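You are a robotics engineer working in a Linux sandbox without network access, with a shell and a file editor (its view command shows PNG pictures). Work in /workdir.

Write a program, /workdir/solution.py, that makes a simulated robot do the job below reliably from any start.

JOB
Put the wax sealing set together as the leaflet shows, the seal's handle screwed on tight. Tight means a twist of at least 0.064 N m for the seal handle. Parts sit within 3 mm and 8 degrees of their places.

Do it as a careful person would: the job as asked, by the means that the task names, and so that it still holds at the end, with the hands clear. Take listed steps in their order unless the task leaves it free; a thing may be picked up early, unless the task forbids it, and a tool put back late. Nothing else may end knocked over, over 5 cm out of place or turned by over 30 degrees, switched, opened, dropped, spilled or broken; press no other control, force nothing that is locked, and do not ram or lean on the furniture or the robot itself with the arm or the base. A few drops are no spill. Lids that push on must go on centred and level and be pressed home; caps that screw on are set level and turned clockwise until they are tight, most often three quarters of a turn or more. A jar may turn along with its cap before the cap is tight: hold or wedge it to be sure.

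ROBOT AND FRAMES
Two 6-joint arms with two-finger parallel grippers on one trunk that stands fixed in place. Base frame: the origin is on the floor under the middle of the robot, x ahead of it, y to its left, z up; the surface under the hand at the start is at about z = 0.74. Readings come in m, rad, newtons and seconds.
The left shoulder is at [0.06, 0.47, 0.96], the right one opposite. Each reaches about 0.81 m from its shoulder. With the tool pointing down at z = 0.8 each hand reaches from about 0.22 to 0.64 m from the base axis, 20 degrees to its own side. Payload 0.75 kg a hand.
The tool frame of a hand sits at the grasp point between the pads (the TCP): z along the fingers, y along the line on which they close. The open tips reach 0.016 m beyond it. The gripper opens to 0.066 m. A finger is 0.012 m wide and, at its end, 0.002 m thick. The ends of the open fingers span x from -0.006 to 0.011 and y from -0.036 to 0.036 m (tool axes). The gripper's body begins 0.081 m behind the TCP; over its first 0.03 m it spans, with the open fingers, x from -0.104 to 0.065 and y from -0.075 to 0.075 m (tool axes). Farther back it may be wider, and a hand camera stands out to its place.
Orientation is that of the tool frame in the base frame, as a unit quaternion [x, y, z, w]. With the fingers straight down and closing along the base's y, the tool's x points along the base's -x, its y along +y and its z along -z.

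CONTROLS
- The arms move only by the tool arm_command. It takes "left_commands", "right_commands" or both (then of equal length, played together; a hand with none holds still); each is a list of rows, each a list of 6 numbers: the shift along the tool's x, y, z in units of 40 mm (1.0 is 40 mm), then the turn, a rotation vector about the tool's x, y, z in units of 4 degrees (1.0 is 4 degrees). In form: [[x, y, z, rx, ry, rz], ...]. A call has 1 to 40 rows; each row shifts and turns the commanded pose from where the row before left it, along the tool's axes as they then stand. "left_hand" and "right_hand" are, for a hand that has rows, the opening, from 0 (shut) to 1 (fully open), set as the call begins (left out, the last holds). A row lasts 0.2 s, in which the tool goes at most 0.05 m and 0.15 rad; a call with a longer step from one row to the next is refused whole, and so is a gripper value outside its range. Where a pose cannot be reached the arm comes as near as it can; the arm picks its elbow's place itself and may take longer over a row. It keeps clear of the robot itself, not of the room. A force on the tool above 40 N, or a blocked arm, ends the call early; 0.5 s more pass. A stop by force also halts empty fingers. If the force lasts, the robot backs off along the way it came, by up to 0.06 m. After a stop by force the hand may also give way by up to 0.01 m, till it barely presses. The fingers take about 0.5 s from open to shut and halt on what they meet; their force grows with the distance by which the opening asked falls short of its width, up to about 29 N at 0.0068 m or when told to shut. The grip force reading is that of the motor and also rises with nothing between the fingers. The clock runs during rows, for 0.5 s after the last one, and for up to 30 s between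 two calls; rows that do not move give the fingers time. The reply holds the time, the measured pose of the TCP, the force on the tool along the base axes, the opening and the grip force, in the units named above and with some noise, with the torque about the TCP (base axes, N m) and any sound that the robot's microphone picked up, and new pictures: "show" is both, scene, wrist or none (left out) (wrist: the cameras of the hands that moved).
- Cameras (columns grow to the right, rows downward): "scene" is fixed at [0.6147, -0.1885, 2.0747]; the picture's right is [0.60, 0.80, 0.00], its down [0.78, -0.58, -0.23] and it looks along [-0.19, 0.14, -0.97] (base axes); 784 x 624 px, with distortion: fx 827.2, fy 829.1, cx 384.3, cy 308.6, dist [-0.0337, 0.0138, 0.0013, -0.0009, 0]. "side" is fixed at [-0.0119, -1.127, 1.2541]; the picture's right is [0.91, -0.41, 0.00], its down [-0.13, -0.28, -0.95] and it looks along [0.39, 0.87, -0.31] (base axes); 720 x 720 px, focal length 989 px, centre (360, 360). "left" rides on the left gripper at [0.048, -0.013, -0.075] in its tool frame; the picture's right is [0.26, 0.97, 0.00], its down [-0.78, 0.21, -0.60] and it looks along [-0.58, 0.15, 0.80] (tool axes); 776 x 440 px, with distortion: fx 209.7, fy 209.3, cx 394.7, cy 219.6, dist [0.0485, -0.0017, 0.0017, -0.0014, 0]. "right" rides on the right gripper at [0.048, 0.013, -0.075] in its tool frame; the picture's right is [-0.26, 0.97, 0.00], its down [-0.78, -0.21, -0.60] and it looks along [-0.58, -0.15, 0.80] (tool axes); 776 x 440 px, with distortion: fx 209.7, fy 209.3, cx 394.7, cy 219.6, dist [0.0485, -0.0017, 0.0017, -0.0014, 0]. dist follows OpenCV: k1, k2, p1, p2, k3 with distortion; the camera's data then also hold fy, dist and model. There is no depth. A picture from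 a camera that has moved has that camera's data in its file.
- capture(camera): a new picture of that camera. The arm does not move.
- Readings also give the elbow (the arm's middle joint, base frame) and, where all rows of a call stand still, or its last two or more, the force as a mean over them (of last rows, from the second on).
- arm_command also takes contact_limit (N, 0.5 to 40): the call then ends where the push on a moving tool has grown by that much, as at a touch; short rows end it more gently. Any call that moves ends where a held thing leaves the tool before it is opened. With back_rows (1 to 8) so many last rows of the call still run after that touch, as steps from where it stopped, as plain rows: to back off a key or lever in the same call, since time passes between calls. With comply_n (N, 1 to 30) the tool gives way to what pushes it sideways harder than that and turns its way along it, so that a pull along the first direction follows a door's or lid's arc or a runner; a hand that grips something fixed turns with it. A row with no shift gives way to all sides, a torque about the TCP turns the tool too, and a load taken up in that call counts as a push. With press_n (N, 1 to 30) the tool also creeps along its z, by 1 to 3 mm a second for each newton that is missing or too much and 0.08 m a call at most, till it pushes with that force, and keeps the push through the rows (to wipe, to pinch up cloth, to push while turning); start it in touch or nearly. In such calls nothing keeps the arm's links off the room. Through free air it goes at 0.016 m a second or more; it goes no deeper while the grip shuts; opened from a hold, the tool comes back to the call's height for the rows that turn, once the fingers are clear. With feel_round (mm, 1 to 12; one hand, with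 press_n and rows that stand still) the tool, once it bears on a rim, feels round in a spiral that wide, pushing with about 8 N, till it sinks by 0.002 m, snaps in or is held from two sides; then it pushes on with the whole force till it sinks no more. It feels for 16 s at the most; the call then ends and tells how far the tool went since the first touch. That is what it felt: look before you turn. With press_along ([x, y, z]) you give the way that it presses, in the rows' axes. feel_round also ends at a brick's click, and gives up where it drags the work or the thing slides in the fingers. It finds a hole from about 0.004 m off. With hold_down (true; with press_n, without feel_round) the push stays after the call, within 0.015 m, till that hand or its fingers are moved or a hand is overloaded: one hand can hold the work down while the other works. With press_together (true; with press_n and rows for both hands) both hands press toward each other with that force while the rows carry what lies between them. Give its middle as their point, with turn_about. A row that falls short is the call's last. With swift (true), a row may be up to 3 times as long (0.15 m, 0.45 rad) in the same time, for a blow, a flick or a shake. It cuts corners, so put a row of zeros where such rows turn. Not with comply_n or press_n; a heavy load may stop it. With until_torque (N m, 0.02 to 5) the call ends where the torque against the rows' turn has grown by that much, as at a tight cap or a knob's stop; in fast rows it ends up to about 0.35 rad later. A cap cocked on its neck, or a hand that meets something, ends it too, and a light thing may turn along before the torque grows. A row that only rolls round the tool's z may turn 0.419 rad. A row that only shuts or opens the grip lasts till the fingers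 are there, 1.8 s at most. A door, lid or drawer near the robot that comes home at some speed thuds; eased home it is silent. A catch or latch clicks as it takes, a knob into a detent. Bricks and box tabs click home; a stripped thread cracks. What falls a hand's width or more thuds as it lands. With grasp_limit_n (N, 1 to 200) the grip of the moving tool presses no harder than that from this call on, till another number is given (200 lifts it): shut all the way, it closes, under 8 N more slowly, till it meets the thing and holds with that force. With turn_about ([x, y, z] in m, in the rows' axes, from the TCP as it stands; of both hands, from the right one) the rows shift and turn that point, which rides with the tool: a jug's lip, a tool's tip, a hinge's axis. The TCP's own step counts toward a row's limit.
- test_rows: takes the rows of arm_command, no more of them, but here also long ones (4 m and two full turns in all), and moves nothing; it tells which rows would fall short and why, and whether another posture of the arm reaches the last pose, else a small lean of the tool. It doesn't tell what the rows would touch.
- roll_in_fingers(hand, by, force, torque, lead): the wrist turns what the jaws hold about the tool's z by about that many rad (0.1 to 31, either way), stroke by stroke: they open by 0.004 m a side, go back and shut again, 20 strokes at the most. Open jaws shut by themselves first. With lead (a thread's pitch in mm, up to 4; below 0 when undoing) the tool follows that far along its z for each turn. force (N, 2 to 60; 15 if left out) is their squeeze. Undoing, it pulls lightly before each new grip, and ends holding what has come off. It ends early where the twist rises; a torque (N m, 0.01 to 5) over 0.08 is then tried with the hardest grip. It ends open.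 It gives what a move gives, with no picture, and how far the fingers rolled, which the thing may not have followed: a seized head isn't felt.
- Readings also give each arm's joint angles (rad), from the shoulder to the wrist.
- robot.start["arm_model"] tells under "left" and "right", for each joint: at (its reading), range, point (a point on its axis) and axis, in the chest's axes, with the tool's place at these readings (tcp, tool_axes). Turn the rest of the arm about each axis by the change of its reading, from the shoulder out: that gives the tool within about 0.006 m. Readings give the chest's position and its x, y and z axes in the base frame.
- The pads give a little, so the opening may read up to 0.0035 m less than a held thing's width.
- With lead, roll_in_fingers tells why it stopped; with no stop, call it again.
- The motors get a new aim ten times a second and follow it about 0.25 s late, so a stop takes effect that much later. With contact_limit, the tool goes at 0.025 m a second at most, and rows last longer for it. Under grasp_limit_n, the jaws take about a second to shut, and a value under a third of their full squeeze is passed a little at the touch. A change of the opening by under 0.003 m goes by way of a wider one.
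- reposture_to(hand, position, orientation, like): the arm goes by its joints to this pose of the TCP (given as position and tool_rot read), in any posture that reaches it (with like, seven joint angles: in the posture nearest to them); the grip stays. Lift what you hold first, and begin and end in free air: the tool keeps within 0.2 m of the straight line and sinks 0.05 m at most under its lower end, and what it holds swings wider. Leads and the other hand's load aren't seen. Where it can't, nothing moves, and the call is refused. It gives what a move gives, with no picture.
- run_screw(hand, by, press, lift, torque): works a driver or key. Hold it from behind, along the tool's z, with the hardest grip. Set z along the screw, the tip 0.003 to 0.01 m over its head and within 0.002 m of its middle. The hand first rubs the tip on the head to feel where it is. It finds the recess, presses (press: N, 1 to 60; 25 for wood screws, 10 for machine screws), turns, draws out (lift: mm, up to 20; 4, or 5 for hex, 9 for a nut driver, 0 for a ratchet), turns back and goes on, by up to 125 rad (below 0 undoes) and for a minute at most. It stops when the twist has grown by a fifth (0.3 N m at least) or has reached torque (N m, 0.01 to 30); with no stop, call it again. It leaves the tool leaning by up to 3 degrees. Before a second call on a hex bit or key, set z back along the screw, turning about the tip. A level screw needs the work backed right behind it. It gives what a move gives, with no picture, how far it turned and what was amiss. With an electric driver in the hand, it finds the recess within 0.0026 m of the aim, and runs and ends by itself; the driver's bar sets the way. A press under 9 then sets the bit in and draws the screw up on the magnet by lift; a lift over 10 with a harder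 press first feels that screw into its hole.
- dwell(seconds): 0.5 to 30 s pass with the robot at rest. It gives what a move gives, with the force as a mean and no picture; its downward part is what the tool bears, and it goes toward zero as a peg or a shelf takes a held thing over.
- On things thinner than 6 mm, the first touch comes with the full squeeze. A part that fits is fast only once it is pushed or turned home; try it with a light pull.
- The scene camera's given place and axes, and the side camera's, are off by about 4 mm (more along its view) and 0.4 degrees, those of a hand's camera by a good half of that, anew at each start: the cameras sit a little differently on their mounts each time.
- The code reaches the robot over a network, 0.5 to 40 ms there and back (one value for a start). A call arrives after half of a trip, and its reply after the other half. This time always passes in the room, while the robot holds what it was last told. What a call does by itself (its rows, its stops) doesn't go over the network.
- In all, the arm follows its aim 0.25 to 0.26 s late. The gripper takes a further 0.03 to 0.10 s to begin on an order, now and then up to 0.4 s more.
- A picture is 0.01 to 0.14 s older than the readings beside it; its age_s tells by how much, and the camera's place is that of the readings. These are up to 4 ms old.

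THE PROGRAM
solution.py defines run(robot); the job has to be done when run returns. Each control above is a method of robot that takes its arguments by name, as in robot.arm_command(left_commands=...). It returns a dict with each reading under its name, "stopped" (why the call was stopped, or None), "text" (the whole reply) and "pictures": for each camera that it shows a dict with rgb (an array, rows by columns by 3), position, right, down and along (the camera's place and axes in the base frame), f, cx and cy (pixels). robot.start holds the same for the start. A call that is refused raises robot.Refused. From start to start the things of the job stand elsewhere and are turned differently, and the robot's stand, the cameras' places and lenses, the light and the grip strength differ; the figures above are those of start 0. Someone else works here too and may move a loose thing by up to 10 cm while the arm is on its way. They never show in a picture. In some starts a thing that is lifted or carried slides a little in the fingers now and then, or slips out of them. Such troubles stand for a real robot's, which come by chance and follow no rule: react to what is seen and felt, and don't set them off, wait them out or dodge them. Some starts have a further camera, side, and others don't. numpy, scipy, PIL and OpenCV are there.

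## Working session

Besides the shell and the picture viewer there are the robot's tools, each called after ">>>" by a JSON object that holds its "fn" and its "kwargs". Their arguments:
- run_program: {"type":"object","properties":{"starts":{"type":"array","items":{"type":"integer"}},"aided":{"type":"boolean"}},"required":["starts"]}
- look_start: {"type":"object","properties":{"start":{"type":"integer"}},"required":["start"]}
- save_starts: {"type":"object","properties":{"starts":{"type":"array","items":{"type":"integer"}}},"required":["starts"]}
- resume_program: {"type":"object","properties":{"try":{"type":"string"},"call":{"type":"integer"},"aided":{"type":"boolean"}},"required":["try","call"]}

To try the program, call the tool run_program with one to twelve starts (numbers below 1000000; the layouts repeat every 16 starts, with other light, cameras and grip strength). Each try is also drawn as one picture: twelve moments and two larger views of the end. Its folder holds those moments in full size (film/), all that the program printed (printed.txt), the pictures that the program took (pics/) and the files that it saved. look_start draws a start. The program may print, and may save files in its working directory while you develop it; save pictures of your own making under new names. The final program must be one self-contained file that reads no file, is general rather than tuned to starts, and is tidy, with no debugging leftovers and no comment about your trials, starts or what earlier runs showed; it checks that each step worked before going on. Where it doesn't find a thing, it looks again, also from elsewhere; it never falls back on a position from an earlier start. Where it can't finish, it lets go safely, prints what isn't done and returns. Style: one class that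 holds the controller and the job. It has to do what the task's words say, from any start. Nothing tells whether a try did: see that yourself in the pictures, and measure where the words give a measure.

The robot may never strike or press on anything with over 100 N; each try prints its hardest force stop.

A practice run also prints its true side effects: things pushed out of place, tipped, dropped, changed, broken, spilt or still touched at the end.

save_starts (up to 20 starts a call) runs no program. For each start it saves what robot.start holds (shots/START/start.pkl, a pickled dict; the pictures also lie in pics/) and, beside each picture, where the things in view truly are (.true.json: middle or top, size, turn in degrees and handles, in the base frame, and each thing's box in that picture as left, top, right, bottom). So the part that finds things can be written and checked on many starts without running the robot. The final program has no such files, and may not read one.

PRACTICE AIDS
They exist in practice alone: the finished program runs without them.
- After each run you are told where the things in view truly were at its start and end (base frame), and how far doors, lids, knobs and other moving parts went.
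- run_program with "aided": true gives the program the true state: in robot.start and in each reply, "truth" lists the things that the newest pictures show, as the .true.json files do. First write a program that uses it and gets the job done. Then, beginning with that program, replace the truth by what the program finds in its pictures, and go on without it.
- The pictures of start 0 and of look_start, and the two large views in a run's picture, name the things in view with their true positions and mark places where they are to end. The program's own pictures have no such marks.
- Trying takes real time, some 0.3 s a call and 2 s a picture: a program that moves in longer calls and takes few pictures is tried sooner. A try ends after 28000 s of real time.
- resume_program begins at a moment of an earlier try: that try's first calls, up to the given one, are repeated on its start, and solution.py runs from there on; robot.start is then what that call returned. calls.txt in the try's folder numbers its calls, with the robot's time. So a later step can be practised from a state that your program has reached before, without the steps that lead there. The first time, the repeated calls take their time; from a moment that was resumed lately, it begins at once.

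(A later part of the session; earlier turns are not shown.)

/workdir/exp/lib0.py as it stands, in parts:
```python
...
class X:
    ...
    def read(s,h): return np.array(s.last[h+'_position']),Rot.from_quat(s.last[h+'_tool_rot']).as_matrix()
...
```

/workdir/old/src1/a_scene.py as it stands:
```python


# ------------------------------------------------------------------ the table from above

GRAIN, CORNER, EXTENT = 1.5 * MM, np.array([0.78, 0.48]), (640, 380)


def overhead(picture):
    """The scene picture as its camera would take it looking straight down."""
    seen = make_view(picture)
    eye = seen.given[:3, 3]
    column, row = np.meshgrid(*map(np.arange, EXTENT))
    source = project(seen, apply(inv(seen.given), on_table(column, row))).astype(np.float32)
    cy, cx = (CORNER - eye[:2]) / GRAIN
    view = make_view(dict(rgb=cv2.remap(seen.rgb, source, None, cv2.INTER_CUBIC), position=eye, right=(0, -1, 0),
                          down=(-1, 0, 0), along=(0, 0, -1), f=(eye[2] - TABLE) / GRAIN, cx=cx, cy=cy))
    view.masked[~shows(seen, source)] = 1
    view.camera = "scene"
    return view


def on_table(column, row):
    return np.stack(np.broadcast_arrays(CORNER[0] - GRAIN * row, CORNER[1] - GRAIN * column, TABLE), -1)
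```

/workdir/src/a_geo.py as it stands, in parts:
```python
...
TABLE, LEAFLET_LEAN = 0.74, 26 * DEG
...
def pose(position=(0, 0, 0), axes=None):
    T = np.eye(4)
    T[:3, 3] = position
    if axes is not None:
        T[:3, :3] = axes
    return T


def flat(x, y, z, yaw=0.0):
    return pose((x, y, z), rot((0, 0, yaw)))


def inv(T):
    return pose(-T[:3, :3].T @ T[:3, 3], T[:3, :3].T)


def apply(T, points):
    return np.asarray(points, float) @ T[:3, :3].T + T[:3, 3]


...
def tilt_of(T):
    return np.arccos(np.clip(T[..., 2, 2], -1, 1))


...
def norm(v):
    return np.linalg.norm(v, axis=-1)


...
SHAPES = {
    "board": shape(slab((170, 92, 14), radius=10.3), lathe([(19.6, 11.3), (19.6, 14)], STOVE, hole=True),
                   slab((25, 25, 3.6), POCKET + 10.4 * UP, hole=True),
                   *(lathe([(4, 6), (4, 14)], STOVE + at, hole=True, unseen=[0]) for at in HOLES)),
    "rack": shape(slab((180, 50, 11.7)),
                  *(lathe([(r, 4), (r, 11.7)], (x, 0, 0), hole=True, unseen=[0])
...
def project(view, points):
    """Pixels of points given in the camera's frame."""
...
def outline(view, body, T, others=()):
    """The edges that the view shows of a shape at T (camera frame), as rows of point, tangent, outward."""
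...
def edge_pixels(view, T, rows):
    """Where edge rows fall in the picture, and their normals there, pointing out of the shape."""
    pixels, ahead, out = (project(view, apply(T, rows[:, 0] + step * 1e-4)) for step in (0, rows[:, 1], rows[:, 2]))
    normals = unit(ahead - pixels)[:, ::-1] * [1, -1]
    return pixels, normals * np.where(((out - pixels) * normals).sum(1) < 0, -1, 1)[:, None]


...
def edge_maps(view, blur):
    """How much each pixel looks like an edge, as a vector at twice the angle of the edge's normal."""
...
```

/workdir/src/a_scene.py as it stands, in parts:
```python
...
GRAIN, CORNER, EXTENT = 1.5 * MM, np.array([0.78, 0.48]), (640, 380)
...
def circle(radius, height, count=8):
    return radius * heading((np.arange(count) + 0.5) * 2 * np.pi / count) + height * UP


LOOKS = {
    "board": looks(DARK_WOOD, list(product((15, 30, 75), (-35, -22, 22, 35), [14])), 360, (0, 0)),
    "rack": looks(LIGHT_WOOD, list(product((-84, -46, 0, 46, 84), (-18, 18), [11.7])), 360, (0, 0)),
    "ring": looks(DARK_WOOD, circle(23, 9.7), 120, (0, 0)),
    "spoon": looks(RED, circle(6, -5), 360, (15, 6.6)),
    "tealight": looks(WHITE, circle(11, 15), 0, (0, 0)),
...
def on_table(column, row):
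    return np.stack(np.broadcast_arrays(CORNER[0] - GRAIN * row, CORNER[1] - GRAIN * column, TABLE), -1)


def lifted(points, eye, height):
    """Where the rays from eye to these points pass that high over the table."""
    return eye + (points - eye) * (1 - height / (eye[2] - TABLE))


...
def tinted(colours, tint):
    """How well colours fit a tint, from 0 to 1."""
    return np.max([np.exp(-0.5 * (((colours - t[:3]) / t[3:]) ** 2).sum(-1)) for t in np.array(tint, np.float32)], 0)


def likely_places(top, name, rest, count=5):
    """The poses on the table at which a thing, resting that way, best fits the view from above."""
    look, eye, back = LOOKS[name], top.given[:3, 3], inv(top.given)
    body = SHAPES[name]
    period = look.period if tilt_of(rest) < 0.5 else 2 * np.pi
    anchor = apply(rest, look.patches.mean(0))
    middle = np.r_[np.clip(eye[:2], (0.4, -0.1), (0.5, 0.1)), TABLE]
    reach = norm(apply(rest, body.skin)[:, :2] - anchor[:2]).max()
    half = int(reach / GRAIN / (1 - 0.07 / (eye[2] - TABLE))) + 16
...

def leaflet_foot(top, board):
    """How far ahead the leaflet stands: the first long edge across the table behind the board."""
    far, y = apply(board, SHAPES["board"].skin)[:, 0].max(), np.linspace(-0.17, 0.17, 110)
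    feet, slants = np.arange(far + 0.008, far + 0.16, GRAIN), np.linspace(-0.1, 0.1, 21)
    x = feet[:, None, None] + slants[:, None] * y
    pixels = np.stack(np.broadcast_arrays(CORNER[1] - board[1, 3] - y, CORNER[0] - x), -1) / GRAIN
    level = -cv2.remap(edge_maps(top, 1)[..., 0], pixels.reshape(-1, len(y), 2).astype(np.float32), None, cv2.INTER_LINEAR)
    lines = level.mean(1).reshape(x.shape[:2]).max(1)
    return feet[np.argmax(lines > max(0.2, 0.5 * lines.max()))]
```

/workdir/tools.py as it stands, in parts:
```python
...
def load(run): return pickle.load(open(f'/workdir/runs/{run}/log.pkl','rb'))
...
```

```bash
cd /workdir; cat src/c_move.py src/d_find.py; cat t12.py dev.py tools.py mk.sh
```

```text
    # -------------------------------------------------------------- moving

    def send(self, hand, aims, still=0, **options):
        """Plays joint aims as rows."""
        rows, T = [], forward(hand, self.aim[hand])[0]
        for q in aims:
            U = forward(hand, q)[0]
            step = gap(T, U)
            count = int(max(norm(step[:3]) / 0.045, norm(step[3:]) / 0.14)) + 1
            for _ in range(count):
                rows.append((np.r_[step[:3] @ T[:3, :3] / 0.04, step[3:] @ T[:3, :3] / (4 * DEG)] / count).tolist())
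                T = nudge(T, step / count)
            self.aim[hand] = q
        rows += [[0.0] * 6] * still
        for start in range(0, len(rows), 40):
            self.take_reply(self.robot.arm_command(**{hand + "_commands": rows[start:start + 40]}, **options))
            if why := self.reply["stopped"]:
                self.anchor(hand)
                raise RuntimeError(why)

    def take_reply(self, reply):
        self.reply = reply
        for hand in SIDES:
            self.note_joints(hand, self.read_joints(hand))

    def anchor(self, hand):
        """After a stop the commanded pose is unknown: commands the pose where the arm stands."""
        self.aim[hand] = self.joints[hand] + self.lag[hand]
        T = forward(hand, self.aim[hand])[0]
        self.take_reply(self.robot.reposture_to(hand=hand, position=T[:3, 3].tolist(),
                                                orientation=Rotation.from_matrix(T[:3, :3]).as_quat().tolist()))

    def follow(self, hand, path, still=0, push=0.0, **options):
        """Goes through these joint readings, leading each joint by its friction, and pushing down by so many newtons.

        Without a push it learns the lag from where the arm comes to rest.
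        """
        aims, last = [], self.joints[hand]
        for q in path:
            self.way[hand] = np.where(np.abs(q - last) > 2e-4, np.sign(q - last), self.way[hand])
            load = push * jacobian(hand, q, apply(forward(hand, q)[0], TIP))[2]
            aims.append(q + self.lag[hand] + FRICTION * self.way[hand] - load / STIFFNESS)
            last = q
        self.send(hand, aims, still, **options)
        if not push:
            self.lag[hand] = np.clip(self.lag[hand] + 0.8 * (last - self.joints[hand]), SAG - 0.03, SAG + 0.03)

    def readings_for(self, hand, T):
        """What the joints read when the tool truly is at T."""
        return backward(hand, T @ inv(self.local[hand])) - self.offset[hand]

    def glide(self, hand, goal, pace=0.015, **options):
        """Takes the tool along a straight line, by pace a row."""
        T = self.where(hand)
        step = gap(T, goal)
        count = int(max(norm(step[:3]), 0.2 * norm(step[3:])) / pace) + 1
        shares = np.arange(1, count + 1) / count
        self.follow(hand, [self.within_reach(hand, nudge(T, step * share)) for share in shares], **options)

    def miss(self, hand, goal, point):
        """The step that takes a point of the tool to where it is with the tool at goal."""
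        return gap(self.where(hand) @ pose(point), goal @ pose(point))

    def creep(self, hand, miss, point):
        """One small step by miss at a point of the tool, sparing the shoulder a reversal where it can."""
        weights = 1 / np.array([0.3 * MM] * 2 + [1.5 * MM] + [0.5 * DEG] * 3)
        q = self.joints[hand]
        J = jacobian(hand, q + self.offset[hand], apply(self.where(hand), point)) * weights[:, None]
        for _ in range(2):
            step = np.linalg.solve(J.T @ J + np.eye(6) / 0.02 ** 2, J.T @ (miss * weights))
            J = J * ((step * self.way[hand] > 0) | (np.abs(step) > 0.3 * FRICTION))
        self.follow(hand, [q + step])

    def settle(self, hand, goal, point=TIP, across=0.6, height=2.0, turn=1.0):
        """Creeps until a point of the tool is within these bounds (mm, degrees) of its place at goal."""
        for _ in range(8):
            miss = self.miss(hand, goal, point)
            if norm(miss[:2]) < across * MM and abs(miss[2]) < height * MM and norm(miss[3:]) < turn * DEG:
                return True
            self.creep(hand, 0.7 * miss, point)
        return False

    def grip(self, hand, width, force=200):
        """Opens or shuts the fingers to a width and gives the width that they come to."""
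        self.send(hand, [], 4, grasp_limit_n=force, **{hand + "_hand": float(np.clip(width / JAW, 0, 1))})
        return self.width(hand)

    # -------------------------------------------------------------- keeping clear

    def held(self, hand):
        return next((name for name in self.parts() if self.parent[name] == hand), None)

    def obstacles(self, *without, clutter=True):
        """Points on everything that stands on the table."""
        skins = [apply(self.where(name), SHAPES[name].skin) for name in self.parts()
                 if name not in without and self.parent[name] not in SIDES]
        return np.concatenate([self.clutter[:None if clutter else 0], *skins])

    def room(self, T, width, obstacles):
        """How far the hand at T keeps from the obstacles, the table and the leaflet, beyond a margin."""
        corners = np.concatenate([both_fingers(FINGER, width).reshape(-1, 3), HOUSING.reshape(-1, 3)])
        points = apply(T, corners)
        behind = (self.leaflet - points[:, 0]) * np.cos(LEAFLET_LEAN) + (points[:, 2] - TABLE) * np.sin(LEAFLET_LEAN)
        room = np.min(np.minimum(points[:, 2] - TABLE, behind - 4 * MM) - 0.06 * norm(corners - TIP))
        near = apply(inv(T), obstacles[norm(obstacles - T[:3, 3]) < 0.2])
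        return min(room, np.min(-depth_in_hand(near, width) - 0.06 * norm(near - TIP), initial=1.0))

    def travel(self, hand, goal, width=None):
        """Goes up, over and down to goal, as low as is safe for the hand and what it holds."""
        name, obstacles = self.held(hand), self.obstacles()
        start, wide = self.where(hand), max(self.width(hand), width or 0)

        def clear(q):
            T = forward(hand, q + self.offset[hand])[0]
            room = self.room(T, wide, obstacles)
            if name:
                U = T @ self.local[name]
                room = min(room, apply(U, SHAPES[name].skin)[:, 2].min() - TABLE - 0.01,
                           -depth_in(SHAPES[name], apply(inv(U), obstacles)).max())
            return room

        least = min(0.016, clear(self.readings_for(hand, goal)) - 0.002, clear(self.joints[hand]) - 0.002)
        for level in min(start[2, 3], goal[2, 3]) + np.arange(0, 0.2, 0.012):
            ends = [self.within_reach(hand, raised(T, max(0, level - T[2, 3]))) for T in (start, goal)]
            count = int(np.max(np.abs(ends[1] - ends[0]) / [0.04, 0.04, 0.08, 0.1, 0.1, 0.13])) + 2
            path = np.linspace(*ends, count)
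            if min(map(clear, path)) > max(least, 0.016 if level < TABLE + 0.12 else 0):
                break
        if level > start[2, 3] + 0.003:
            self.glide(hand, raised(start, level - start[2, 3]))
        opening = {} if width is None else {hand + "_hand": min(width / JAW, 1.0)}
        ease = np.sin(np.linspace(0, np.pi / 2, int(1.3 * count) + 1)[1:]) ** 2
        self.follow(hand, path[0] + ease[:, None] * (path[-1] - path[0]), 1, **opening)
        if level > goal[2, 3] + 0.003:
            self.glide(hand, goal, still=1)

    def within_reach(self, hand, T):
        """The joint readings for T, drawn in toward the shoulder if the arm would be stretched."""
        out = (T[:3, 3] - HAND * T[:3, 2] - shoulder(hand)) * [1, 1, 0]
        for _ in range(30):
            q = self.readings_for(hand, T)
            if q[2] >= LOW[2] - 0.05:
                break
            T = nudge(T, np.r_[-0.002 * unit(out), 0, 0, 0])
        return q

    def strain(self, hand, T):
        """How awkward poses are for an arm; infinite out of reach."""
        q = self.readings_for(hand, T)
        strain = (np.maximum([0, 0, 1, 0, 0.6, 0] - q, 0) ** 2 @ [0, 0, 3, 0, 3, 0] + q ** 2 @ [0, 0, 0, 0.25, 0, 0.06]
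                  + 1.5 * (np.pi - tilt_of(T)) ** 2)
        return np.where(((q >= LOW) & (q <= HIGH)).all(-1), strain, np.inf)

    def park(self, hand, ahead=0.26):
        """Takes a hand out of the other's way and out of the scene camera's view of the work."""
        goal = pointing((ahead, (0.72 - ahead) * SIDES[hand], 0.97), (0.22 - ahead) * -SIDES[hand], 0)
        if norm(self.where(hand)[:3, 3] - goal[:3, 3]) > 0.06:
            self.travel(hand, goal)

    def view_from(self, hand, point, distance):
        """Brings a hand's camera to bear on a point about that far beyond the fingertips; gives whether it could."""
        self.park(OTHER[hand])
        obstacles = self.obstacles()
        for away, lean in product(distance + np.array([0, 0.04, 0.08]), np.arange(5, 60, 5) * DEG):
            T = pointing(point, bearing(hand, point), lean) @ pose((-0.02, 0, -away))
            if self.strain(hand, T) < np.inf and self.room(T, JAW, obstacles) > 0.03:
                self.travel(hand, T, None if self.held(hand) else JAW)
                return True
        return False

    # -------------------------------------------------------------- finding things

    def spot(self, view, top, name):
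        """Seeks a thing anywhere on the table; gives whether it is found, and then takes it into the belief."""
        look, camera = LOOKS[name], self.where(view.camera)
        turn = np.kron(np.eye(2), camera[:3, :3].T)
        doubt = turn @ spread((2, 2, 0.1), (0.1, 0.1, 3)) @ turn.T
        taken = cKDTree(np.r_[self.obstacles(name, *self.riders(name), clutter=False)[:, :2], [(9, 9)]])
        best, merit = None, 0.3
        for rest in look.rests:
            for place in likely_places(top, name, rest):
                middle = apply(place, look.patches.mean(0))
                if middle[0] > self.leaflet + 0.1 * (name == "board"):
                    continue
                for T in (place, place @ flat(0, 0, 0, np.pi))[:1 + (name not in PARTS)]:
                    if len(rows := self.edges_of(view, name, T)) < 20:
                        continue
                    fit = locate(view, inv(camera) @ T, rows, doubt, self.rng)
                    T = camera @ fit.pose
                    column, row = np.rint(project(top, apply(inv(top.given) @ T, look.patches))).astype(int).T
                    colours = top.colours[np.clip(row, 0, EXTENT[1] - 1), np.clip(column, 0, EXTENT[0] - 1)]
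                    score = fit.share ** 2 * np.sqrt(tinted(colours, look.tint).mean()) * (fit.share >= FOUND)
                    score *= 0.6 if taken.query(middle[:2])[0] < 0.008 else 1
                    score *= 0.7 ** sum(other == name and norm(at - T[:2, 3]) < 0.015 for other, at in self.missed)
                    if score > merit:
                        best, merit = flat(*T[:2, 3], TABLE, yaw_of(T @ inv(rest))) @ rest, score
        if best is None:
            return False
        self.suppose(name, None, best, spread((30, 30, 0.1), (0.05, 0.05, 20)))
        fit = locate(view, inv(camera) @ best, self.edges_of(view, name), doubt, self.rng)
        self.correct(name, view.camera, fit.pose, fit.information)
        if tilt_of(best) > DEG:
            self.loosen(name, spread(0.5, 1))
        return True

    def riders(self, name):
        return [other for other in self.parts() if self.parent[other] == name]

    def map_table(self, top):
        """Notes the leaflet, the other things on the table, and the table's own extent."""
        self.leaflet = leaflet_foot(top, self.where("board"))
        points = on_table(*np.meshgrid(*map(np.arange, EXTENT)))
        bare = (tinted(cv2.blur(top.colours, (3, 3)), BARE) > 0.3) & (points[..., 0] < self.leaflet - 0.004)
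        bare = cv2.morphologyEx(np.uint8(bare & (top.masked == 0)), cv2.MORPH_OPEN, np.ones((5, 5)))
        regions = cv2.findContours(bare, cv2.RETR_EXTERNAL, cv2.CHAIN_APPROX_SIMPLE)[0]
        table = cv2.fillConvexPoly(0 * bare, cv2.convexHull(max(regions, key=cv2.contourArea)), 1)
        inside = cv2.distanceTransform(table, cv2.DIST_L2, 3) * GRAIN
        for name in self.parts():
            mask_hull(top, apply(inv(top.given) @ self.where(name), SHAPES[name].skin), 4)
        other = cv2.morphologyEx(np.uint8((inside > 0.01) & (bare == 0) & (top.masked == 0)), cv2.MORPH_OPEN, np.ones((5, 5)))
        self.clutter = lifted(points[::3, ::3][other[::3, ::3] > 0], top.given[:3, 3], 0.024)
        self.ground = points[::10, ::10][inside[::10, ::10] > 0.035]

    def review(self, camera, lost):
        """Checks the loose things against a new picture and seeks those that are lost or have moved."""
        view = self.capture(camera)
        seen = self.take_in(view)
        top = overhead(view, self.where(view.camera))
        for name in LOOKS:
            moved = camera == "scene" and name not in seen and self.parent.get(name, name) is None
            if (name in lost or moved) and self.spot(view, top, name):
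                lost = lost - {name}
                if name == "board" and camera == "scene":
                    self.leaflet = leaflet_foot(top, self.where(name))
            if name == "rack" and name not in lost and PILLARS[0] not in self.local:
                lost = lost - set(PILLARS)
                for pillar, x in zip(PILLARS, (23, -23, -69)):
                    self.suppose(pillar, name, pose((x * MM, 0, 4.7 * MM)), spread(0.4, 0.7))
        if camera == "scene" and "board" not in lost:
            self.map_table(top)
        return lost

    def survey(self, lost=()):
        """Finds the things on the table: with the scene camera, then with the arms elsewhere, then from the hands."""
        lost = set(lost)
        for ahead in (0.26, 0.12):
            for hand in SIDES:
                self.park(hand, ahead)
            if not (lost := self.review("scene", lost)):
                return
        for hand, y in product(SIDES, (0.05, 0.25)):
            if lost and self.view_from(hand, np.array([0.45, y * SIDES[hand], TABLE]), 0.18):
                lost = self.review(hand, lost)
        if lost:
            raise RuntimeError("cannot find the " + ", ".join(sorted(lost)))
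from dev import *
class Fake:
    def __init__(s,st): s.start=st
    def capture(s,camera): return s.start
def truth_of(s): return json.load(open(f'shots/{s}/pics/000_scene.true.json'))['things']
def test(st,tr,tag):
    A=Assembler(Fake(st)); t=time.time(); lost=A.review('scene',set(LOOKS)); W=world(tr); out=[]
    e0=(A.where('board')-W['board'])[:2,3] if 'board' in A.local else 0
    for n in LOOKS:
        if n[:4]=='pill': continue
        if n in lost: out.append(f'{n}:LOST'); continue
        if n not in W: out.append(f'{n}:?'); continue
        T=A.where(n); d=norm(T[:2,3]-W[n][:2,3]-e0)*1e3; p=LOOKS[n].period; y=np.degrees(wrap(yaw_of(T)-yaw_of(W[n]),p)) if p else 0
        if d>4 or abs(y)>5 or tilt_of(T)>.3: out.append(f'{n}:{d:.0f}mm,{y:.0f}deg,tilt{tilt_of(T):.1f}')
    lf=[t for t in tr if t['name']=='sealing set leaflet']
    print(tag,f'{time.time()-t:.1f}s',np.round(e0*1e3),f'leaflet {A.leaflet:.3f}',lf and round(lf[0]['centre'][0]-.068,3),*out,flush=True)
    view=A.capture('scene'); top=overhead(view,A.where('scene')); im=top.rgb.copy(); back=inv(top.given)
    for n in A.parts():
        for p in project(top,apply(back@A.where(n),A.edges_of(view,n)[:,0])): cv2.circle(im,tuple(np.int32(np.rint(p))),0,(0,255,255),-1)
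    for p in project(top,apply(back,A.clutter)): cv2.circle(im,tuple(np.int32(p)),0,(255,0,255),-1)
    for p in project(top,apply(back,A.ground)): cv2.circle(im,tuple(np.int32(p)),0,(0,160,0),-1)
    r=int((CORNER[0]-A.leaflet)/GRAIN); im[r,::2]=(255,0,0)
    return im[40:]
if __name__=='__main__':
    ss=[int(a) for a in sys.argv[1:]]
    ims=[test(pickle.load(open(f'shots/{s}/start.pkl','rb')),truth_of(s),s) for s in ss]
    sheet(ims[:8],2,labels=ss)
import glob,pickle,json,time,sys
exec(''.join(open(f).read() for f in sorted(glob.glob('/workdir/src/*.py'))))
from tools import *
np.set_printoptions(precision=2,suppress=True,linewidth=170)
exec(open('/workdir/exp/truth.py').read())
def draw(A,view,k=2,box=None,mask=True):
    im=cv2.resize(view.rgb,None,fx=k,fy=k,interpolation=cv2.INTER_CUBIC); back=inv(A.where(view.camera))
    if mask:
        m=cv2.resize(view.masked,None,fx=k,fy=k,interpolation=cv2.INTER_NEAREST); im[(cv2.dilate(m,np.ones((3,3)))-m)>0]=(80,80,255)
    for n in A.parts():
        rows=A.edges_of(view,n)
        for p in project(view,apply(back@A.where(n),rows[:,0])): cv2.circle(im,tuple(np.int32(((p+.5)*k-.5)*16)),10,(0,255,255),-1,cv2.LINE_AA,4)
    if box is not None: im=im[int(box[1]*k):int((box[1]+box[3])*k),int(box[0]*k):int((box[0]+box[2])*k)]
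    return im if view.camera=='scene' else im[::-1,::-1]
import pickle,cv2,numpy as np
def load(run): return pickle.load(open(f'/workdir/runs/{run}/log.pkl','rb'))
def pic(L,i):
    p=L[i]['pictures']; return p[list(p)[0]]
def sheet(ims,cols,name='a',labels=None):
    ims=[np.ascontiguousarray(i) for i in ims]
    if labels is not None:
        for i,l in zip(ims,labels): cv2.putText(i,str(l),(3,14),0,0.5,(0,255,0),1,cv2.LINE_AA)
    while len(ims)%cols: ims.append(np.zeros_like(ims[0]))
    a=np.vstack([np.hstack(ims[j:j+cols]) for j in range(0,len(ims),cols)])
    cv2.imwrite(f'/workdir/v/{name}.png',a[...,::-1])
def zoom(im,x,y,w,h,k): return cv2.resize(im[y:y+h,x:x+w],None,fx=k,fy=k,interpolation=cv2.INTER_CUBIC)
#!/bin/sh
cd /workdir; cat src/*.py exp/truth.py exp/log.py "$@" > solution.py; python -m py_compile solution.py
```

```bash
cd /workdir; cat old/src1/d_hand.py; echo ------; cat exp/e11.py; echo -----; cat exp/lib1.py; echo ------; cat exp/log.py; echo -----; cat exp/truth.py
```

```text
    # -------------------------------------------------------------- taking and putting

    def grasps(self, name):
        """The poses of the tool, in the part's frame, in which it may take the part."""
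        kind = PARTS[name]
        for pinch, azimuth, lean, roll in product(kind.pinch, kind.azimuths, np.arange(0, 46, 5) * DEG, kind.rolls):
            if name == "spoon":
                tip = np.array([62, 0, -1]) * MM
            else:
                tip = rot((0, 0, azimuth)) @ pinch * MM + UP * 3 * MM * np.sin(lean)
            yield pointing(tip, azimuth, lean) @ pose(TIP) @ pose(axes=rot((roll, 0, 0))) @ pose(-TIP)

    def plan(self, name, start, ends, hands=SIDES):
        """The best hand, grasp and index of an end for taking a part from start to one of the ends."""
        kind, options = PARTS[name], []
        obstacles = self.obstacles(name)
        for hand, grasp in product(hands, self.grasps(name)):
            taking = self.strain(hand, start @ grasp)
            if taking < np.inf:
                options += [(taking + putting, hand, grasp, index) for index, end in enumerate(ends)
                            if (putting := self.strain(hand, end @ grasp)) < np.inf]
        best, rooms = SimpleNamespace(cost=np.inf), {}

        def cramp(T, width):
            key = (np.round(T, 3) + 0).tobytes(), width
            if key not in rooms:
                rooms[key] = self.room(T, width, obstacles)
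            return np.inf if rooms[key] < -1.5 * MM else max(0, 1 - rooms[key] / (2 * MM)) ** 2

        for cost, hand, grasp, index in sorted(options, key=lambda option: option[0]):
            if cost >= best.cost:
                break
            cost += cramp(start @ grasp, kind.opening)
            if cost < best.cost:
                cost += cramp(ends[index] @ grasp, kind.width + RELEASE)
            if cost < best.cost:
                best = SimpleNamespace(cost=cost, hand=hand, grasp=grasp, index=index)
        return best

    def take(self, name, hand, grasp):
        """Picks a part up; gives whether the hand holds it."""
        kind = PARTS[name]
        self.park(OTHER[hand])
        over = SHAPES[name].high[2] - apply(grasp, TIP)[2]
        self.travel(hand, raised(self.where(name) @ grasp, over + 0.03), JAW)
        if self.look(hand).get(name, 0) < FOUND:
            return False
        self.glide(hand, raised(self.where(name) @ grasp, over + 0.008), still=1, **{hand + "_hand": kind.opening / JAW})
        if self.look(hand).get(name, 0) < FOUND:
            return False
        self.glide(hand, raised(self.where(name) @ grasp, 0.004), 0.006)
        self.look(hand)
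        self.settle(hand, self.where(name) @ grasp, across=0.8, height=1.3)
        self.look(hand)
        self.attach(name, hand)
        width = self.grip(hand, 0)
        self.local[name][1, 3] -= apply(self.local[name] @ grasp, TIP)[1]
        self.loosen(name, spread(0.7, 1.5))
        self.look(hand)
        self.glide(hand, raised(self.where(hand), 0.025), 0.006)
        self.loosen(name, spread(0.7, 2))
        return self.look(hand).get(name, 0) >= FOUND and abs(width - kind.width) < 0.005

    def lower(self, name, hand, parent, seat, entry):
        """Brings a held part down to its seat in the parent's frame; gives how far above the seat it stops."""
        def goal(height=0.0):
            return raised(self.where(parent) @ seat, height) @ inv(self.local[name])

        def look():
            self.loosen(name, spread(0.1, 0.2))
            return self.look(hand)

        self.travel(hand, goal(entry + 0.02))
        self.loosen(name, spread(0.5, 1.5))
        look()
        self.glide(hand, goal(entry + 0.008), 0.005)
        look()
        point = self.local[name][:3, 3]
        self.settle(hand, goal(entry + 0.003), point)
        look()
        for _ in range(10):
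            miss = self.miss(hand, goal(), point)
            height = -miss[2]
            if height < entry - 1.5 * MM:
                break
            miss[2] = -2 * MM if norm(miss[:2]) < 0.6 * MM else min(0, entry + 2 * MM - height)
            miss[:2] *= 0.7
            self.creep(hand, miss, point)
        look()
        for _ in range(5):
            miss = self.miss(hand, goal(-2 * MM), point)
            self.creep(hand, 0.7 * miss, point)
        look()
        return -self.miss(hand, goal(), point)[2]

    def let_go(self, name, hand, parent):
        self.attach(name, parent)
        self.grip(hand, self.width(hand) + RELEASE)
        self.lag[hand] = SAG.copy()
        self.loosen(name, spread(1, 2))
        self.glide(hand, raised(self.where(hand), 0.04), 0.008, still=1)
        return self.look(hand)
------

def run(robot):
    robot=Spy(robot); A=restore(robot,'/workdir/runs/011_start1/p088.pkl')
    try:
        for n in ('ring','spoon',*PILLARS,'tealight'): del A.local[n]
        A.look('right')
        name='handle'; k=PARTS[name]; hand='right'; P=np.array([0,0,.008])
        mk=lambda lean: pointing((0,0,.049),0,lean*DEG)@pose(TIP-P)
        grasp=mk(25)
        az=lambda p: np.arctan2(*(p-shoulder(hand))[1::-1])
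        p=A.where(name)[:3,3]; g=pose(axes=rot((0,0,az(p)-yaw_of(A.where(name)))))@grasp
        A.take(name,hand,g)
        a0=az(A.where('head')[:3,3]); D=62*DEG
        held=inv(A.local[name]); gaz=np.arctan2(-held[1,0],-held[0,0])
        seat=flat(.054,0,.028,a0+D-yaw_of(A.where('board'))-gaz)
        A.lower(name,hand,'board',seat,.003); A.lag[hand]=SAG.copy()
        for stroke in range(15):
            H=A.where(name); H=flat(*H[:3,3],yaw_of(H)); back=inv(A.local[name]); n=5
            for i in range(n):
                goals=[H@flat(0,0,0,-(i+j/4)*2*D/n)@back for j in range(1,5)]
                pushed(A,hand,[A.readings_for(hand,G) for G in goals],6,3 if stroke>9 else 0)
                m=A.miss(hand,goals[-1],P); R=A.reply
                say(f's{stroke}.{i} miss',mmdeg(m),'e',(A.aim[hand]-A.joints[hand])*1e3,'Fz',R[hand+'_contact_force'][2],'Tz %.0f'%(np.array(R[hand+'_ft_torque'])@forward(hand,A.joints[hand])[0][:3,2]*1e3),'w',R[hand+'_grip_width'],R[hand+'_grasp_force'])
                m[2]=0; A.lag[hand]+=.6*np.linalg.solve(jacobian(hand,A.joints[hand],apply(A.where(hand),P)),m)
            if stroke%3==2 or stroke>10: robot.capture(camera=hand); truths(robot,'held')
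            A.attach(name,'board'); A.grip(hand,.040); A.suppose(name,'board',flat(.054,0,np.clip(A.local[name][2,3],.0224,.028)),spread((.5,.5,1.5),1))
            H=A.where(name); goal=lambda a: flat(*H[:3,3],a)@grasp
            A.follow(hand,[A.readings_for(hand,goal(a0+a)) for a in np.linspace(-D,D,14)],1)
            A.loosen('board',spread((.5,.5,0),(0,0,.5 if stroke<10 else 5))); A.look(hand); truths(robot); report(A,hand,'open'); H=A.where(name); A.settle(hand,goal(a0+D),P,across=1,height=3,turn=2)
            A.attach(name,hand); A.grip(hand,0)
        A.attach(name,'board'); A.grip(hand,.040)
    finally: finish(A)
-----

STIFF=np.array([43,265,227,10,37,10.])
def pushed(A,hand,path,push,still=0,**o):
    aims,last=[],A.joints[hand]
    for q in path:
        A.way[hand]=np.where(np.abs(q-last)>2e-4,np.sign(q-last),A.way[hand])
        aims.append(q+A.lag[hand]+FRICTION*A.way[hand]-push*jacobian(hand,q,apply(forward(hand,q)[0],TIP))[2]/STIFF); last=q
    return A.send(hand,aims,still,**o)
def report(A,hand,tag):
    R=A.reply; B=inv(A.where('board'))@A.where('handle'); T=A.where(hand)
    say(tag,'on board',B[:3,3]*1e3,np.degrees(B[:2,2]),f'{np.degrees(yaw_of(B)):.1f}','e',(A.aim[hand]-A.joints[hand])*1e3,'F',np.array(R[hand+'_contact_force']),'T',np.array(R[hand+'_ft_torque'])*1e3,'Tz %.0f'%(np.array(R[hand+'_ft_torque'])@forward(hand,A.joints[hand])[0][:3,2]*1e3),'w',R[hand+'_grip_width'],R[hand+'_grasp_force'])

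def truths(robot,tag=''):
    W=world(robot.truth,True)
    say(tag,'TRUTH',*[f'{n} {W[n][0][:3,3]*1e3} yaw {np.degrees(yaw_of(W[n][0])):.0f} tilt {W[n][1]};' for n in('board','head','handle') if n in W])
------


# ---- development logging
import pickle,functools,time,copy
np.set_printoptions(precision=1,suppress=True,linewidth=200)
LOG=open('log.txt','w'); DEPTH=[0]; NP=[0]; CALLS=[0]; REC=[]
def say(*a): print(' '*DEPTH[0]+' '.join(map(str,a)),file=LOG,flush=True)
def mmdeg(g): return np.array(g)*([1e3]*3+[57.3]*3)
def short(a):
    if isinstance(a,np.ndarray) and a.shape==(4,4): return str(a[:3,3]*1e3)
    if isinstance(a,np.ndarray): return str(a*1e3) if a.size<7 else '..'
    if isinstance(a,float): return f'{a:.4g}'
    if isinstance(a,dict): return ' '.join(f'{k}={short(v)}' for k,v in a.items())
    if isinstance(a,SimpleNamespace): return short(vars(a))
    if isinstance(a,(list,tuple)): return '..' if len(a)>3 else ','.join(map(short,a))
    return str(a)
def traced(name):
    f=getattr(Assembler,name,None)
    if f is None: return
    def g(s,*a,**k):
        say(f'>{name}',*map(short,a),short(k),f'#{CALLS[0]}'); DEPTH[0]+=1
        try: r=f(s,*a,**k)
        finally: DEPTH[0]-=1
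        say(f'<{name}',short(r)); return r
    setattr(Assembler,name,g)
def overlay(A,view,k=2):
    im=cv2.resize(view.rgb,None,fx=k,fy=k,interpolation=cv2.INTER_CUBIC); back=inv(A.where(view.camera))
    for n in A.parts():
        for p in project(view,apply(back@A.where(n),A.edges_of(view,n)[::2,0])): cv2.circle(im,tuple(np.int32(((p+.5)*k-.5)*16)),12,(0,255,255),-1,cv2.LINE_AA,4)
    return im if view.camera=='scene' else im[::-1,::-1]
class Spy:
    def __init__(s,r): s.r=r; s.start=r.start; s.truth=None
    def __getattr__(s,n):
        def f(**k):
            rep=getattr(s.r,n)(**k); CALLS[0]+=1
            if rep.get('truth'): s.truth=rep['truth']
            if rep.get('pictures'): s.picture=list(rep['pictures'].values())[0]
            if rep.get('stopped'): say('STOPPED',rep['stopped'])
            for l in rep['text'].split('\n'):
                if l.strip() and not l.startswith(('time','left_','right_','chest','truth','left joints allow','right joints allow')) and n!='capture': say('TEXT',l[:300])
            return rep
        return f
_take_in=Assembler.take_in; _match=Assembler.match; _send=Assembler.send
def match(s,view,name,rows,*a,**k):
    r=_match(s,view,name,rows,*a,**k); view.notes=getattr(view,'notes',[])+[f'{name[:2]}{name[-1] if name[-1].isdigit() else ""}/{len(rows)}:{r:.2f}'+(f'!{view.last[2]:.0f}' if view.last[2]>12 else '')]; return r
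def take_in(s,view,*a,**k):
    NP[0]+=1; state={k:copy.deepcopy(v) for k,v in vars(s).items() if k not in('robot','view','reply')}; state['reply']={k:v for k,v in s.reply.items() if k!='pictures'}
    pickle.dump((state,{k:(cv2.imencode('.png',v)[1] if k in('rgb','masked') else v) for k,v in vars(view).items() if k not in('tones','maps')}),open(f'p{NP[0]:03d}.pkl','wb'))
    r=_take_in(s,view,*a,**k); cv2.imwrite(f'p{NP[0]:03d}.jpg',overlay(s,view)[...,::-1],[1,88])
    say(f'P{NP[0]} #{CALLS[0]}',' '.join(getattr(view,'notes',[])))
    h=view.camera.split()[0]; n=s.held(h) if h in SIDES else None
    if n:
        T=s.where(n); B=inv(s.where('board'))@T; say('  held',n,'in hand',s.local[n][:3,3]*1e3,'axis',np.degrees(s.local[n][:2,2]),'sd',mmdeg(np.sqrt(np.diag(s.cov)[SLOT[n]])),'on board',B[:3,3]*1e3,np.degrees(B[:2,2]),f'{np.degrees(yaw_of(B)):.1f}')
        tr=getattr(s.robot,'truth',None)
        if tr and 'board' in (W:=world(tr,True)):
            c=[inv(W['board'][0])@t[0]@pose((0,0,0)) for m,t in W.items() if m[:4]==n[:4]]
            mid=apply(B,MID.get(n[:4],[0,0,0])); c=sorted(zip(c,[t[1] for m,t in W.items() if m[:4]==n[:4]]),key=lambda t:norm(t[0][:3,3]-mid))
            if c: say('  truth-belief',(c[0][0][:3,3]+[0,0,.007]-mid)*1e3,'tilt',c[0][1],f'yaw {np.degrees(yaw_of(c[0][0])):.0f}')
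    return r
MID={'teal':[0,0,.0075],'pill':[0,0,.028],'ring':[0,0,.005],'spoo':[.0395,0,-.003],'head':[0,0,.0105],'hand':[0,0,.033]}
def send(s,hand,aims,*a,**k):
    r=_send(s,hand,aims,*a,**k); R=s.reply
    REC.append((CALLS[0],hand,s.aim[hand].copy(),s.joints[hand].copy(),{k:v for k,v in R.items() if k.startswith(hand)})); return r
_creep=Assembler.creep
def creep(s,hand,miss,point,*a,**k):
    p=apply(s.where(hand),point); r=_creep(s,hand,miss,point,*a,**k); R=s.reply
    say('c',miss[:3]*1e3,'went',(apply(s.where(hand),point)-p)*1e3,'e',(s.aim[hand]-s.joints[hand])*1e3,'F',np.array(R[hand+'_contact_force'])); return r
Assembler.match=match; Assembler.take_in=take_in; Assembler.send=send; Assembler.creep=creep
for n in 'plan take lower let_go grip settle look_at press screw relay survey fit_part refind stroke seated anchor'.split(): traced(n)
def state_of(s):
    state={k:copy.deepcopy(v) for k,v in vars(s).items() if k not in('robot','view','reply')}; state['reply']={k:v for k,v in s.reply.items() if k!='pictures'}; return state
def restore(robot,path):
    st=pickle.load(open(path,'rb')); st=st[0] if isinstance(st,tuple) else st
    A=Assembler.__new__(Assembler); vars(A).update(st); A.robot=robot; A.take_reply(robot.start); return A
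def finish(A):
    pickle.dump(REC,open('log.pkl','wb')); pickle.dump(state_of(A),open('end.pkl','wb'))
-----

NAMES={'sealing set board':'board','tealight':'tealight','stove pillar':'pillar','stove ring':'ring','melting spoon':'spoon','square seal head':'head','seal handle':'handle','pillar rack':'rack'}
def world(truth,raw=False):
    W={}; k=0
    for t in truth:
        n=NAMES.get(t['name'])
        if not n: continue
        T=flat(*t['centre'][:2],t['foot_top_z'][0],np.radians(t['yaw']))
        if n=='spoon': T[2,3]=0.755; T=T@pose((-0.0395,0,0))@pose(axes=rot((0,6.5*DEG,0)))
        if n=='pillar': k+=1; n=f'pillar {k}'; T[2,3]=.7447
        W[n]=(flat(*t['centre'],np.radians(t['yaw'])),t['tilt']) if raw else T
    return W
def seed(A,truth,noise=0,rng=None):
    for n,T in world(truth).items():
        if noise: T=nudge(T,rng.normal(size=6)*[noise*MM,noise*MM,0,0,0,noise*DEG])
        A.suppose(n,None,T,spread((2.5,2.5,.4 if n=='spoon' or n in PILLARS else .05),(1,1,3) if n=='spoon' else (.5,.5,1) if n in PILLARS else (.02,.02,3)))
```

```bash
cd /workdir; export OMP_NUM_THREADS=1 OPENBLAS_NUM_THREADS=1; timeout 400 python -m cProfile -s cumtime t12.py 27 2>&1 | head -40; cat shots/27/pics/000_scene.true.json | python -c "
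import json,sys
for t in json.load(sys.stdin)['things']: print(t)"
```

```text
27 113.4s [-4.  3.] leaflet 0.594 0.629 rack:2mm,180deg,tilt0.0 spoon:LOST
         1635459 function calls (1620079 primitive calls) in 116.439 seconds

   Ordered by: cumulative time

   ncalls  tottime  percall  cumtime  percall filename:lineno(function)
    381/1    0.060    0.000  116.444  116.444 {built-in method builtins.exec}
        1    0.001    0.001  116.443  116.443 t12.py:1(<module>)
        1    0.023    0.023  113.773  113.773 t12.py:6(test)
        1    0.000    0.000  113.410  113.410 <string>:1008(review)
        7    0.025    0.004  113.140   16.163 <string>:957(spot)
      128    0.176    0.001  107.827    0.842 <string>:566(likely_places)
      557   99.760    0.179   99.760    0.179 {matchTemplate}
      662    0.474    0.001    4.253    0.006 <string>:366(outline)
       92    0.006    0.000    4.250    0.046 <string>:493(locate)
    22189    3.867    0.000    3.867    0.000 {method 'reduce' of 'numpy.ufunc' objects}
     2472    0.027    0.000    3.313    0.001 fromnumeric.py:69(_wrapreduction)
      887    0.007    0.000    3.280    0.004 fromnumeric.py:3052(max)
       56    0.008    0.000    3.263    0.058 __init__.py:1(<module>)
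       92    0.080    0.001    2.989    0.032 <string>:448(search_edges)
      248    0.838    0.003    2.751    0.011 <string>:432(edge_scores)
    471/1    0.007    0.000    2.628    2.628 <frozen importlib._bootstrap>:1349(_find_and_load)
    470/1    0.005    0.000    2.628    2.628 <frozen importlib._bootstrap>:1304(_find_and_load_unlocked)
    450/1    0.004    0.000    2.627    2.627 <frozen importlib._bootstrap>:911(_load_unlocked)
    365/1    0.003    0.000    2.627    2.627 <frozen importlib._bootstrap_external>:1017(exec_module)
   1108/3    0.012    0.000    2.627    0.876 <frozen importlib._bootstrap>:480(_call_with_frames_removed)
        1    0.000    0.000    2.626    2.626 dev.py:1(<module>)
     9346    1.934    0.000    2.609    0.000 <string>:344(project)
     1019    0.261    0.000    1.828    0.002 <string>:185(hidden_by)
      697    0.050    0.000    1.368    0.002 <string>:176(depth_in)
        8    0.196    0.024    1.336    0.167 <string>:304(part)
     1586    0.103    0.000    1.163    0.001 <string>:392(edge_pixels)
       92    0.068    0.001    1.062    0.012 <string>:471(fit_edges)
      105    0.005    0.000    1.026    0.010 <string>:716(edges_of)
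     2477    0.414    0.000    1.025    0.000 <string>:123(depth)
     6344    0.090    0.000    0.949    0.000 <string>:394(<genexpr>)
   453/45    0.002    0.000    0.886    0.020 {built-in method builtins.__import__}
     7056    0.378    0.000    0.764    0.000 <string>:128(flanks)
    12058    0.041    0.000    0.756    0.000 <string>:22(rot)
    13070    0.735    0.000    0.748    0.000 <string>:46(apply)
{'name': 'sealing set board', 'centre': [0.513, -0.009, 0.747], 'size': [0.17, 0.092, 0.014], 'yaw': 93.0, 'tilt': 0, 'foot_top_z': [0.74, 0.754], 'box': [448, 283, 551, 426]}
{'name': 'tealight', 'centre': [0.559, 0.192, 0.747], 'size': [0.038, 0.038, 0.015], 'yaw': -71.0, 'tilt': 0, 'foot_top_z': [0.74, 0.755], 'box': [571, 215, 603, 245]}
{'name': 'stove pillar', 'centre': [0.408, 0.151, 0.773], 'size': [0.012, 0.012, 0.056], 'yaw': -92.0, 'tilt': 0, 'foot_top_z': [0.745, 0.801], 'box': [467, 201, 480, 217]}
{'name': 'stove pillar', 'centre': [0.406, 0.105, 0.773], 'size': [0.012, 0.012, 0.056], 'yaw': -92.0, 'tilt': 0, 'foot_top_z': [0.745, 0.801], 'box': [453, 233, 465, 248]}
{'name': 'stove pillar', 'centre': [0.404, 0.059, 0.773], 'size': [0.012, 0.012, 0.056], 'yaw': -92.0, 'tilt': 0, 'foot_top_z': [0.745, 0.801], 'box': [438, 265, 450, 279]}
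{'name': 'stove ring', 'centre': [0.527, -0.189, 0.745], 'size': [0.084, 0.084, 0.01], 'yaw': 112.0, 'tilt': 0, 'foot_top_z': [0.74, 0.75], 'box': [423, 454, 488, 521]}
{'name': 'melting spoon', 'centre': [0.377, -0.16, 0.748], 'size': [0.121, 0.04, 0.023], 'yaw': -115.0, 'tilt': 7, 'foot_top_z': [0.729, 0.766], 'box': [331, 412, 368, 450]}
{'name': 'square seal head', 'centre': [0.409, -0.256, 0.75], 'size': [0.024, 0.024, 0.021], 'yaw': 169.0, 'tilt': 0, 'foot_top_z': [0.74, 0.761], 'box': [338, 485, 363, 512]}
{'name': 'seal handle', 'centre': [0.34, 0.039, 0.773], 'size': [0.024, 0.024, 0.066], 'yaw': -110.0, 'tilt': 0, 'foot_top_z': [0.74, 0.806], 'box': [383, 255, 402, 276]}
{'name': 'pillar rack', 'centre': [0.405, 0.082, 0.746], 'size': [0.18, 0.05, 0.012], 'yaw': -92.0, 'tilt': 0, 'foot_top_z': [0.74, 0.752], 'box': [404, 190, 495, 329]}
{'name': 'letter-m type block', 'centre': [0.426, 0.33, 0.752], 'size': [0.031, 0.03, 0.023], 'yaw': -87.0, 'tilt': 0, 'foot_top_z': [0.74, 0.763], 'box': [522, 83, 549, 103]}
{'name': 'letter-u type block', 'centre': [0.511, 0.335, 0.752], 'size': [0.023, 0.03, 0.023], 'yaw': -94.0, 'tilt': 0, 'foot_top_z': [0.74, 0.763], 'box': [578, 105, 609, 134]}
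{'name': 'letter-t type block', 'centre': [0.411, 0.41, 0.752], 'size': [0.021, 0.03, 0.023], 'yaw': -85.0, 'tilt': 0, 'foot_top_z': [0.74, 0.763], 'box': [531, 30, 560, 56]}
{'name': 'sealing set leaflet', 'centre': [0.697, -0.043, 0.873], 'size': [0.42, 0.193, 0.265], 'yaw': -90.0, 'tilt': 0, 'foot_top_z': [0.74, 1.005], 'box': [487, 259, 788, 636]}
{'name': 'letter-w type block', 'centre': [0.376, 0.483, 0.752], 'size': [0.035, 0.03, 0.023], 'yaw': -86.0, 'tilt': 0, 'foot_top_z': [0.74, 0.763], 'box': [526, -17, 555, 5]}
{'name': 'maple washi roll', 'centre': [0.306, -0.454, 0.755], 'size': [0.042, 0.042, 0.03], 'yaw': -90.0, 'tilt': 0, 'foot_top_z': [0.74, 0.77], 'box': [196, 591, 234, 633]}
```

```bash
cd /workdir; export OMP_NUM_THREADS=1 OPENBLAS_NUM_THREADS=1; python - <<'EOF'
import re
s=open('src/a_scene.py').read()
a=s.index('def likely_places'); b=s.index('def leaflet_foot')
s=s[:a]+'''def likely_places(top, name, rest):
    """The poses on the table at which a thing, resting that way, best fits the view from above."""
    look, eye, body = LOOKS[name], top.given[:3, 3], SHAPES[name]
    period = look.period if tilt_of(rest) < 0.5 else 2 * np.pi
    anchor = apply(rest, look.patches.mean(0))
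    centred = pose(anchor * [-1, -1, 0]) @ rest
    reach = norm(apply(centred, body.skin)[:, :2]).max()
    half = int(reach / GRAIN / (1 - 0.07 / (eye[2] - TABLE))) + 16
    layers = [np.maximum(edge_maps(top, 1) @ np.float32(way[:2]), -0.05) for way in circle(1, 0, 12)]
    layers = np.pad(layers + [0.4 * tinted(top.colours, look.tint)], ((0, 0), (half, half), (half, half)))
    unmasked = SimpleNamespace(**{**vars(top), "masked": 0 * top.masked})
    best, yaws = np.zeros((2, *EXTENT[::-1]), np.float32)
    for yaw in np.linspace(0, period, int(period * reach / (3 * GRAIN)) + 1, endpoint=False):
        T = inv(top.given) @ flat(*np.clip(eye[:2], (0.4, -0.1), (0.5, 0.1)), TABLE, yaw) @ centred
        rows = outline(unmasked, body, T)
        pixels, normals = edge_pixels(top, T, rows[::len(rows) // 50 + 1])
        ways = np.floor(np.arctan2(*normals.T[::-1]) / np.pi * 12).astype(int) % 12
        score = 0
        for at, kinds in ((pixels, ways), (project(top, apply(T, look.patches)), [-1] * len(look.patches))):
            at = np.clip(np.rint(at - project(top, apply(T, look.patches.mean(0)))).astype(int) + half, 0, 2 * half)
            score += sum(layers[k, y:y + EXTENT[1], x:x + EXTENT[0]] for k, (x, y) in zip(kinds, at)) / len(at)
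        yaws[score > best], best = yaw, np.maximum(best, score)
    peaks = np.argwhere((best == cv2.dilate(best, np.ones((15, 15)))) & (best > 0.3))
    for row, column in peaks[np.argsort(-best[tuple(peaks.T)])[:15]]:
        yield flat(*lifted(on_table(column, row), eye, anchor[2])[:2], TABLE, yaws[row, column]) @ centred


'''+s[b:]
open('src/a_scene.py','w').write(s)
EOF
python - <<'EOF'
import json,numpy as np
for s in range(16):
    tr=json.load(open(f'/workdir/shots/{s}/pics/000_scene.true.json'))['things']
    d={t['name']:t for t in tr}
    r=d.get('pillar rack'); h=d.get('seal handle'); l=d.get('sealing set leaflet'); b=d['sealing set board']
    c,sn=np.cos(np.radians(r['yaw'])),np.sin(np.radians(r['yaw']))
    print(s,'rack',r['centre'][:2],r['yaw'],[round(1e3*((t['centre'][0]-r['centre'][0])*c+(t['centre'][1]-r['centre'][1])*sn)) for t in tr if t['name']=='stove pillar'],'handle',h and (h['centre'],h['foot_top_z']),'board',b['centre'][:2],b['yaw'],'leaf',l and (l['centre'],l['yaw']))
EOF
timeout 400 python t12.py 20 23 24 25 26 27 30 31
```

```text
0 rack [0.39, 0.068] -79.0 [-69, -23, 23] handle ([0.512, -0.135, 0.773], [0.74, 0.806]) board [0.515, 0.005] -78.0 leaf None
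1 rack [0.394, 0.123] -81.0 [-69, -23, 23] handle ([0.33, -0.021, 0.773], [0.74, 0.806]) board [0.516, -0.025] -90.0 leaf ([0.695, -0.025, 0.873], -90.0)
2 rack [0.342, 0.087] -90.0 [-69, -23, 23] handle ([0.483, 0.187, 0.773], [0.74, 0.806]) board [0.509, -0.031] -87.0 leaf None
3 rack [0.372, 0.099] -94.0 [-69, -23, 23] handle ([0.369, 0.238, 0.773], [0.74, 0.806]) board [0.481, -0.012] -91.0 leaf None
4 rack [0.418, 0.093] -96.0 [-69, -23, 23] handle ([0.345, 0.072, 0.773], [0.74, 0.806]) board [0.535, -0.053] -90.0 leaf None
5 rack [0.383, 0.112] -84.0 [-69, -23, 23] handle ([0.546, 0.112, 0.773], [0.74, 0.806]) board [0.491, -0.031] -86.0 leaf None
6 rack [0.407, -0.095] -87.0 [-69, -23, 23] handle ([0.538, 0.014, 0.773], [0.74, 0.806]) board [0.524, -0.127] -81.0 leaf None
7 rack [0.4, 0.107] -92.0 [-69, -23, 23] handle ([0.424, 0.275, 0.773], [0.74, 0.806]) board [0.52, 0.003] -90.0 leaf ([0.685, -0.052, 0.873], -88.0)
8 rack [0.355, -0.013] -83.0 [-68, -22, 23] handle ([0.546, 0.116, 0.773], [0.74, 0.806]) board [0.49, -0.105] -106.0 leaf None
9 rack [0.426, 0.15] -94.0 [-69, -23, 23] handle ([0.46, -0.017, 0.773], [0.74, 0.806]) board [0.542, 0.114] 96.0 leaf None
10 rack [0.393, 0.082] -90.0 [-69, -23, 23] handle ([0.382, -0.055, 0.773], [0.74, 0.806]) board [0.501, 0.007] 98.0 leaf None
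11 rack [0.405, 0.082] -92.0 [-69, -23, 23] handle ([0.34, 0.039, 0.773], [0.74, 0.806]) board [0.513, -0.009] 93.0 leaf ([0.697, -0.043, 0.873], -90.0)
12 rack [0.418, 0.086] -90.0 [-69, -23, 23] handle ([0.461, 0.234, 0.773], [0.74, 0.806]) board [0.551, 0.059] -107.0 leaf ([0.745, -0.025, 0.873], -90.0)
13 rack [0.433, 0.093] -106.0 [-69, -23, 23] handle ([0.493, 0.268, 0.773], [0.74, 0.806]) board [0.583, 0.018] -90.0 leaf None
14 rack [0.451, 0.082] -88.0 [-69, -23, 23] handle ([0.4, 0.248, 0.773], [0.74, 0.806]) board [0.568, -0.005] -94.0 leaf None
15 rack [0.381, 0.027] -78.0 [-69, -24, 23] handle ([0.418, -0.235, 0.773], [0.74, 0.806]) board [0.506, -0.06] -84.0 leaf None
20 18.7s [-1.  7.] leaflet 0.591 0.628 rack:0mm,180deg,tilt0.0
23 17.5s [4. 8.] leaflet 0.592 [] rack:3mm,179deg,tilt0.0
24 13.4s [ 0. -1.] leaflet 0.590 0.622
25 16.2s [4. 1.] leaflet 0.646 [] rack:LOST
26 12.7s [-2. -9.] leaflet 0.587 0.62 rack:1mm,179deg,tilt0.0 ring:1mm,16deg,tilt0.0
27 17.3s [-4.  3.] leaflet 0.594 0.629 rack:2mm,180deg,tilt0.0 spoon:LOST
30 18.3s [-5.  3.] leaflet 0.639 0.677 ring:0mm,25deg,tilt0.0
31 16.2s [-11.  -2.] leaflet 0.586 0.628 rack:2mm,-180deg,tilt0.0
```

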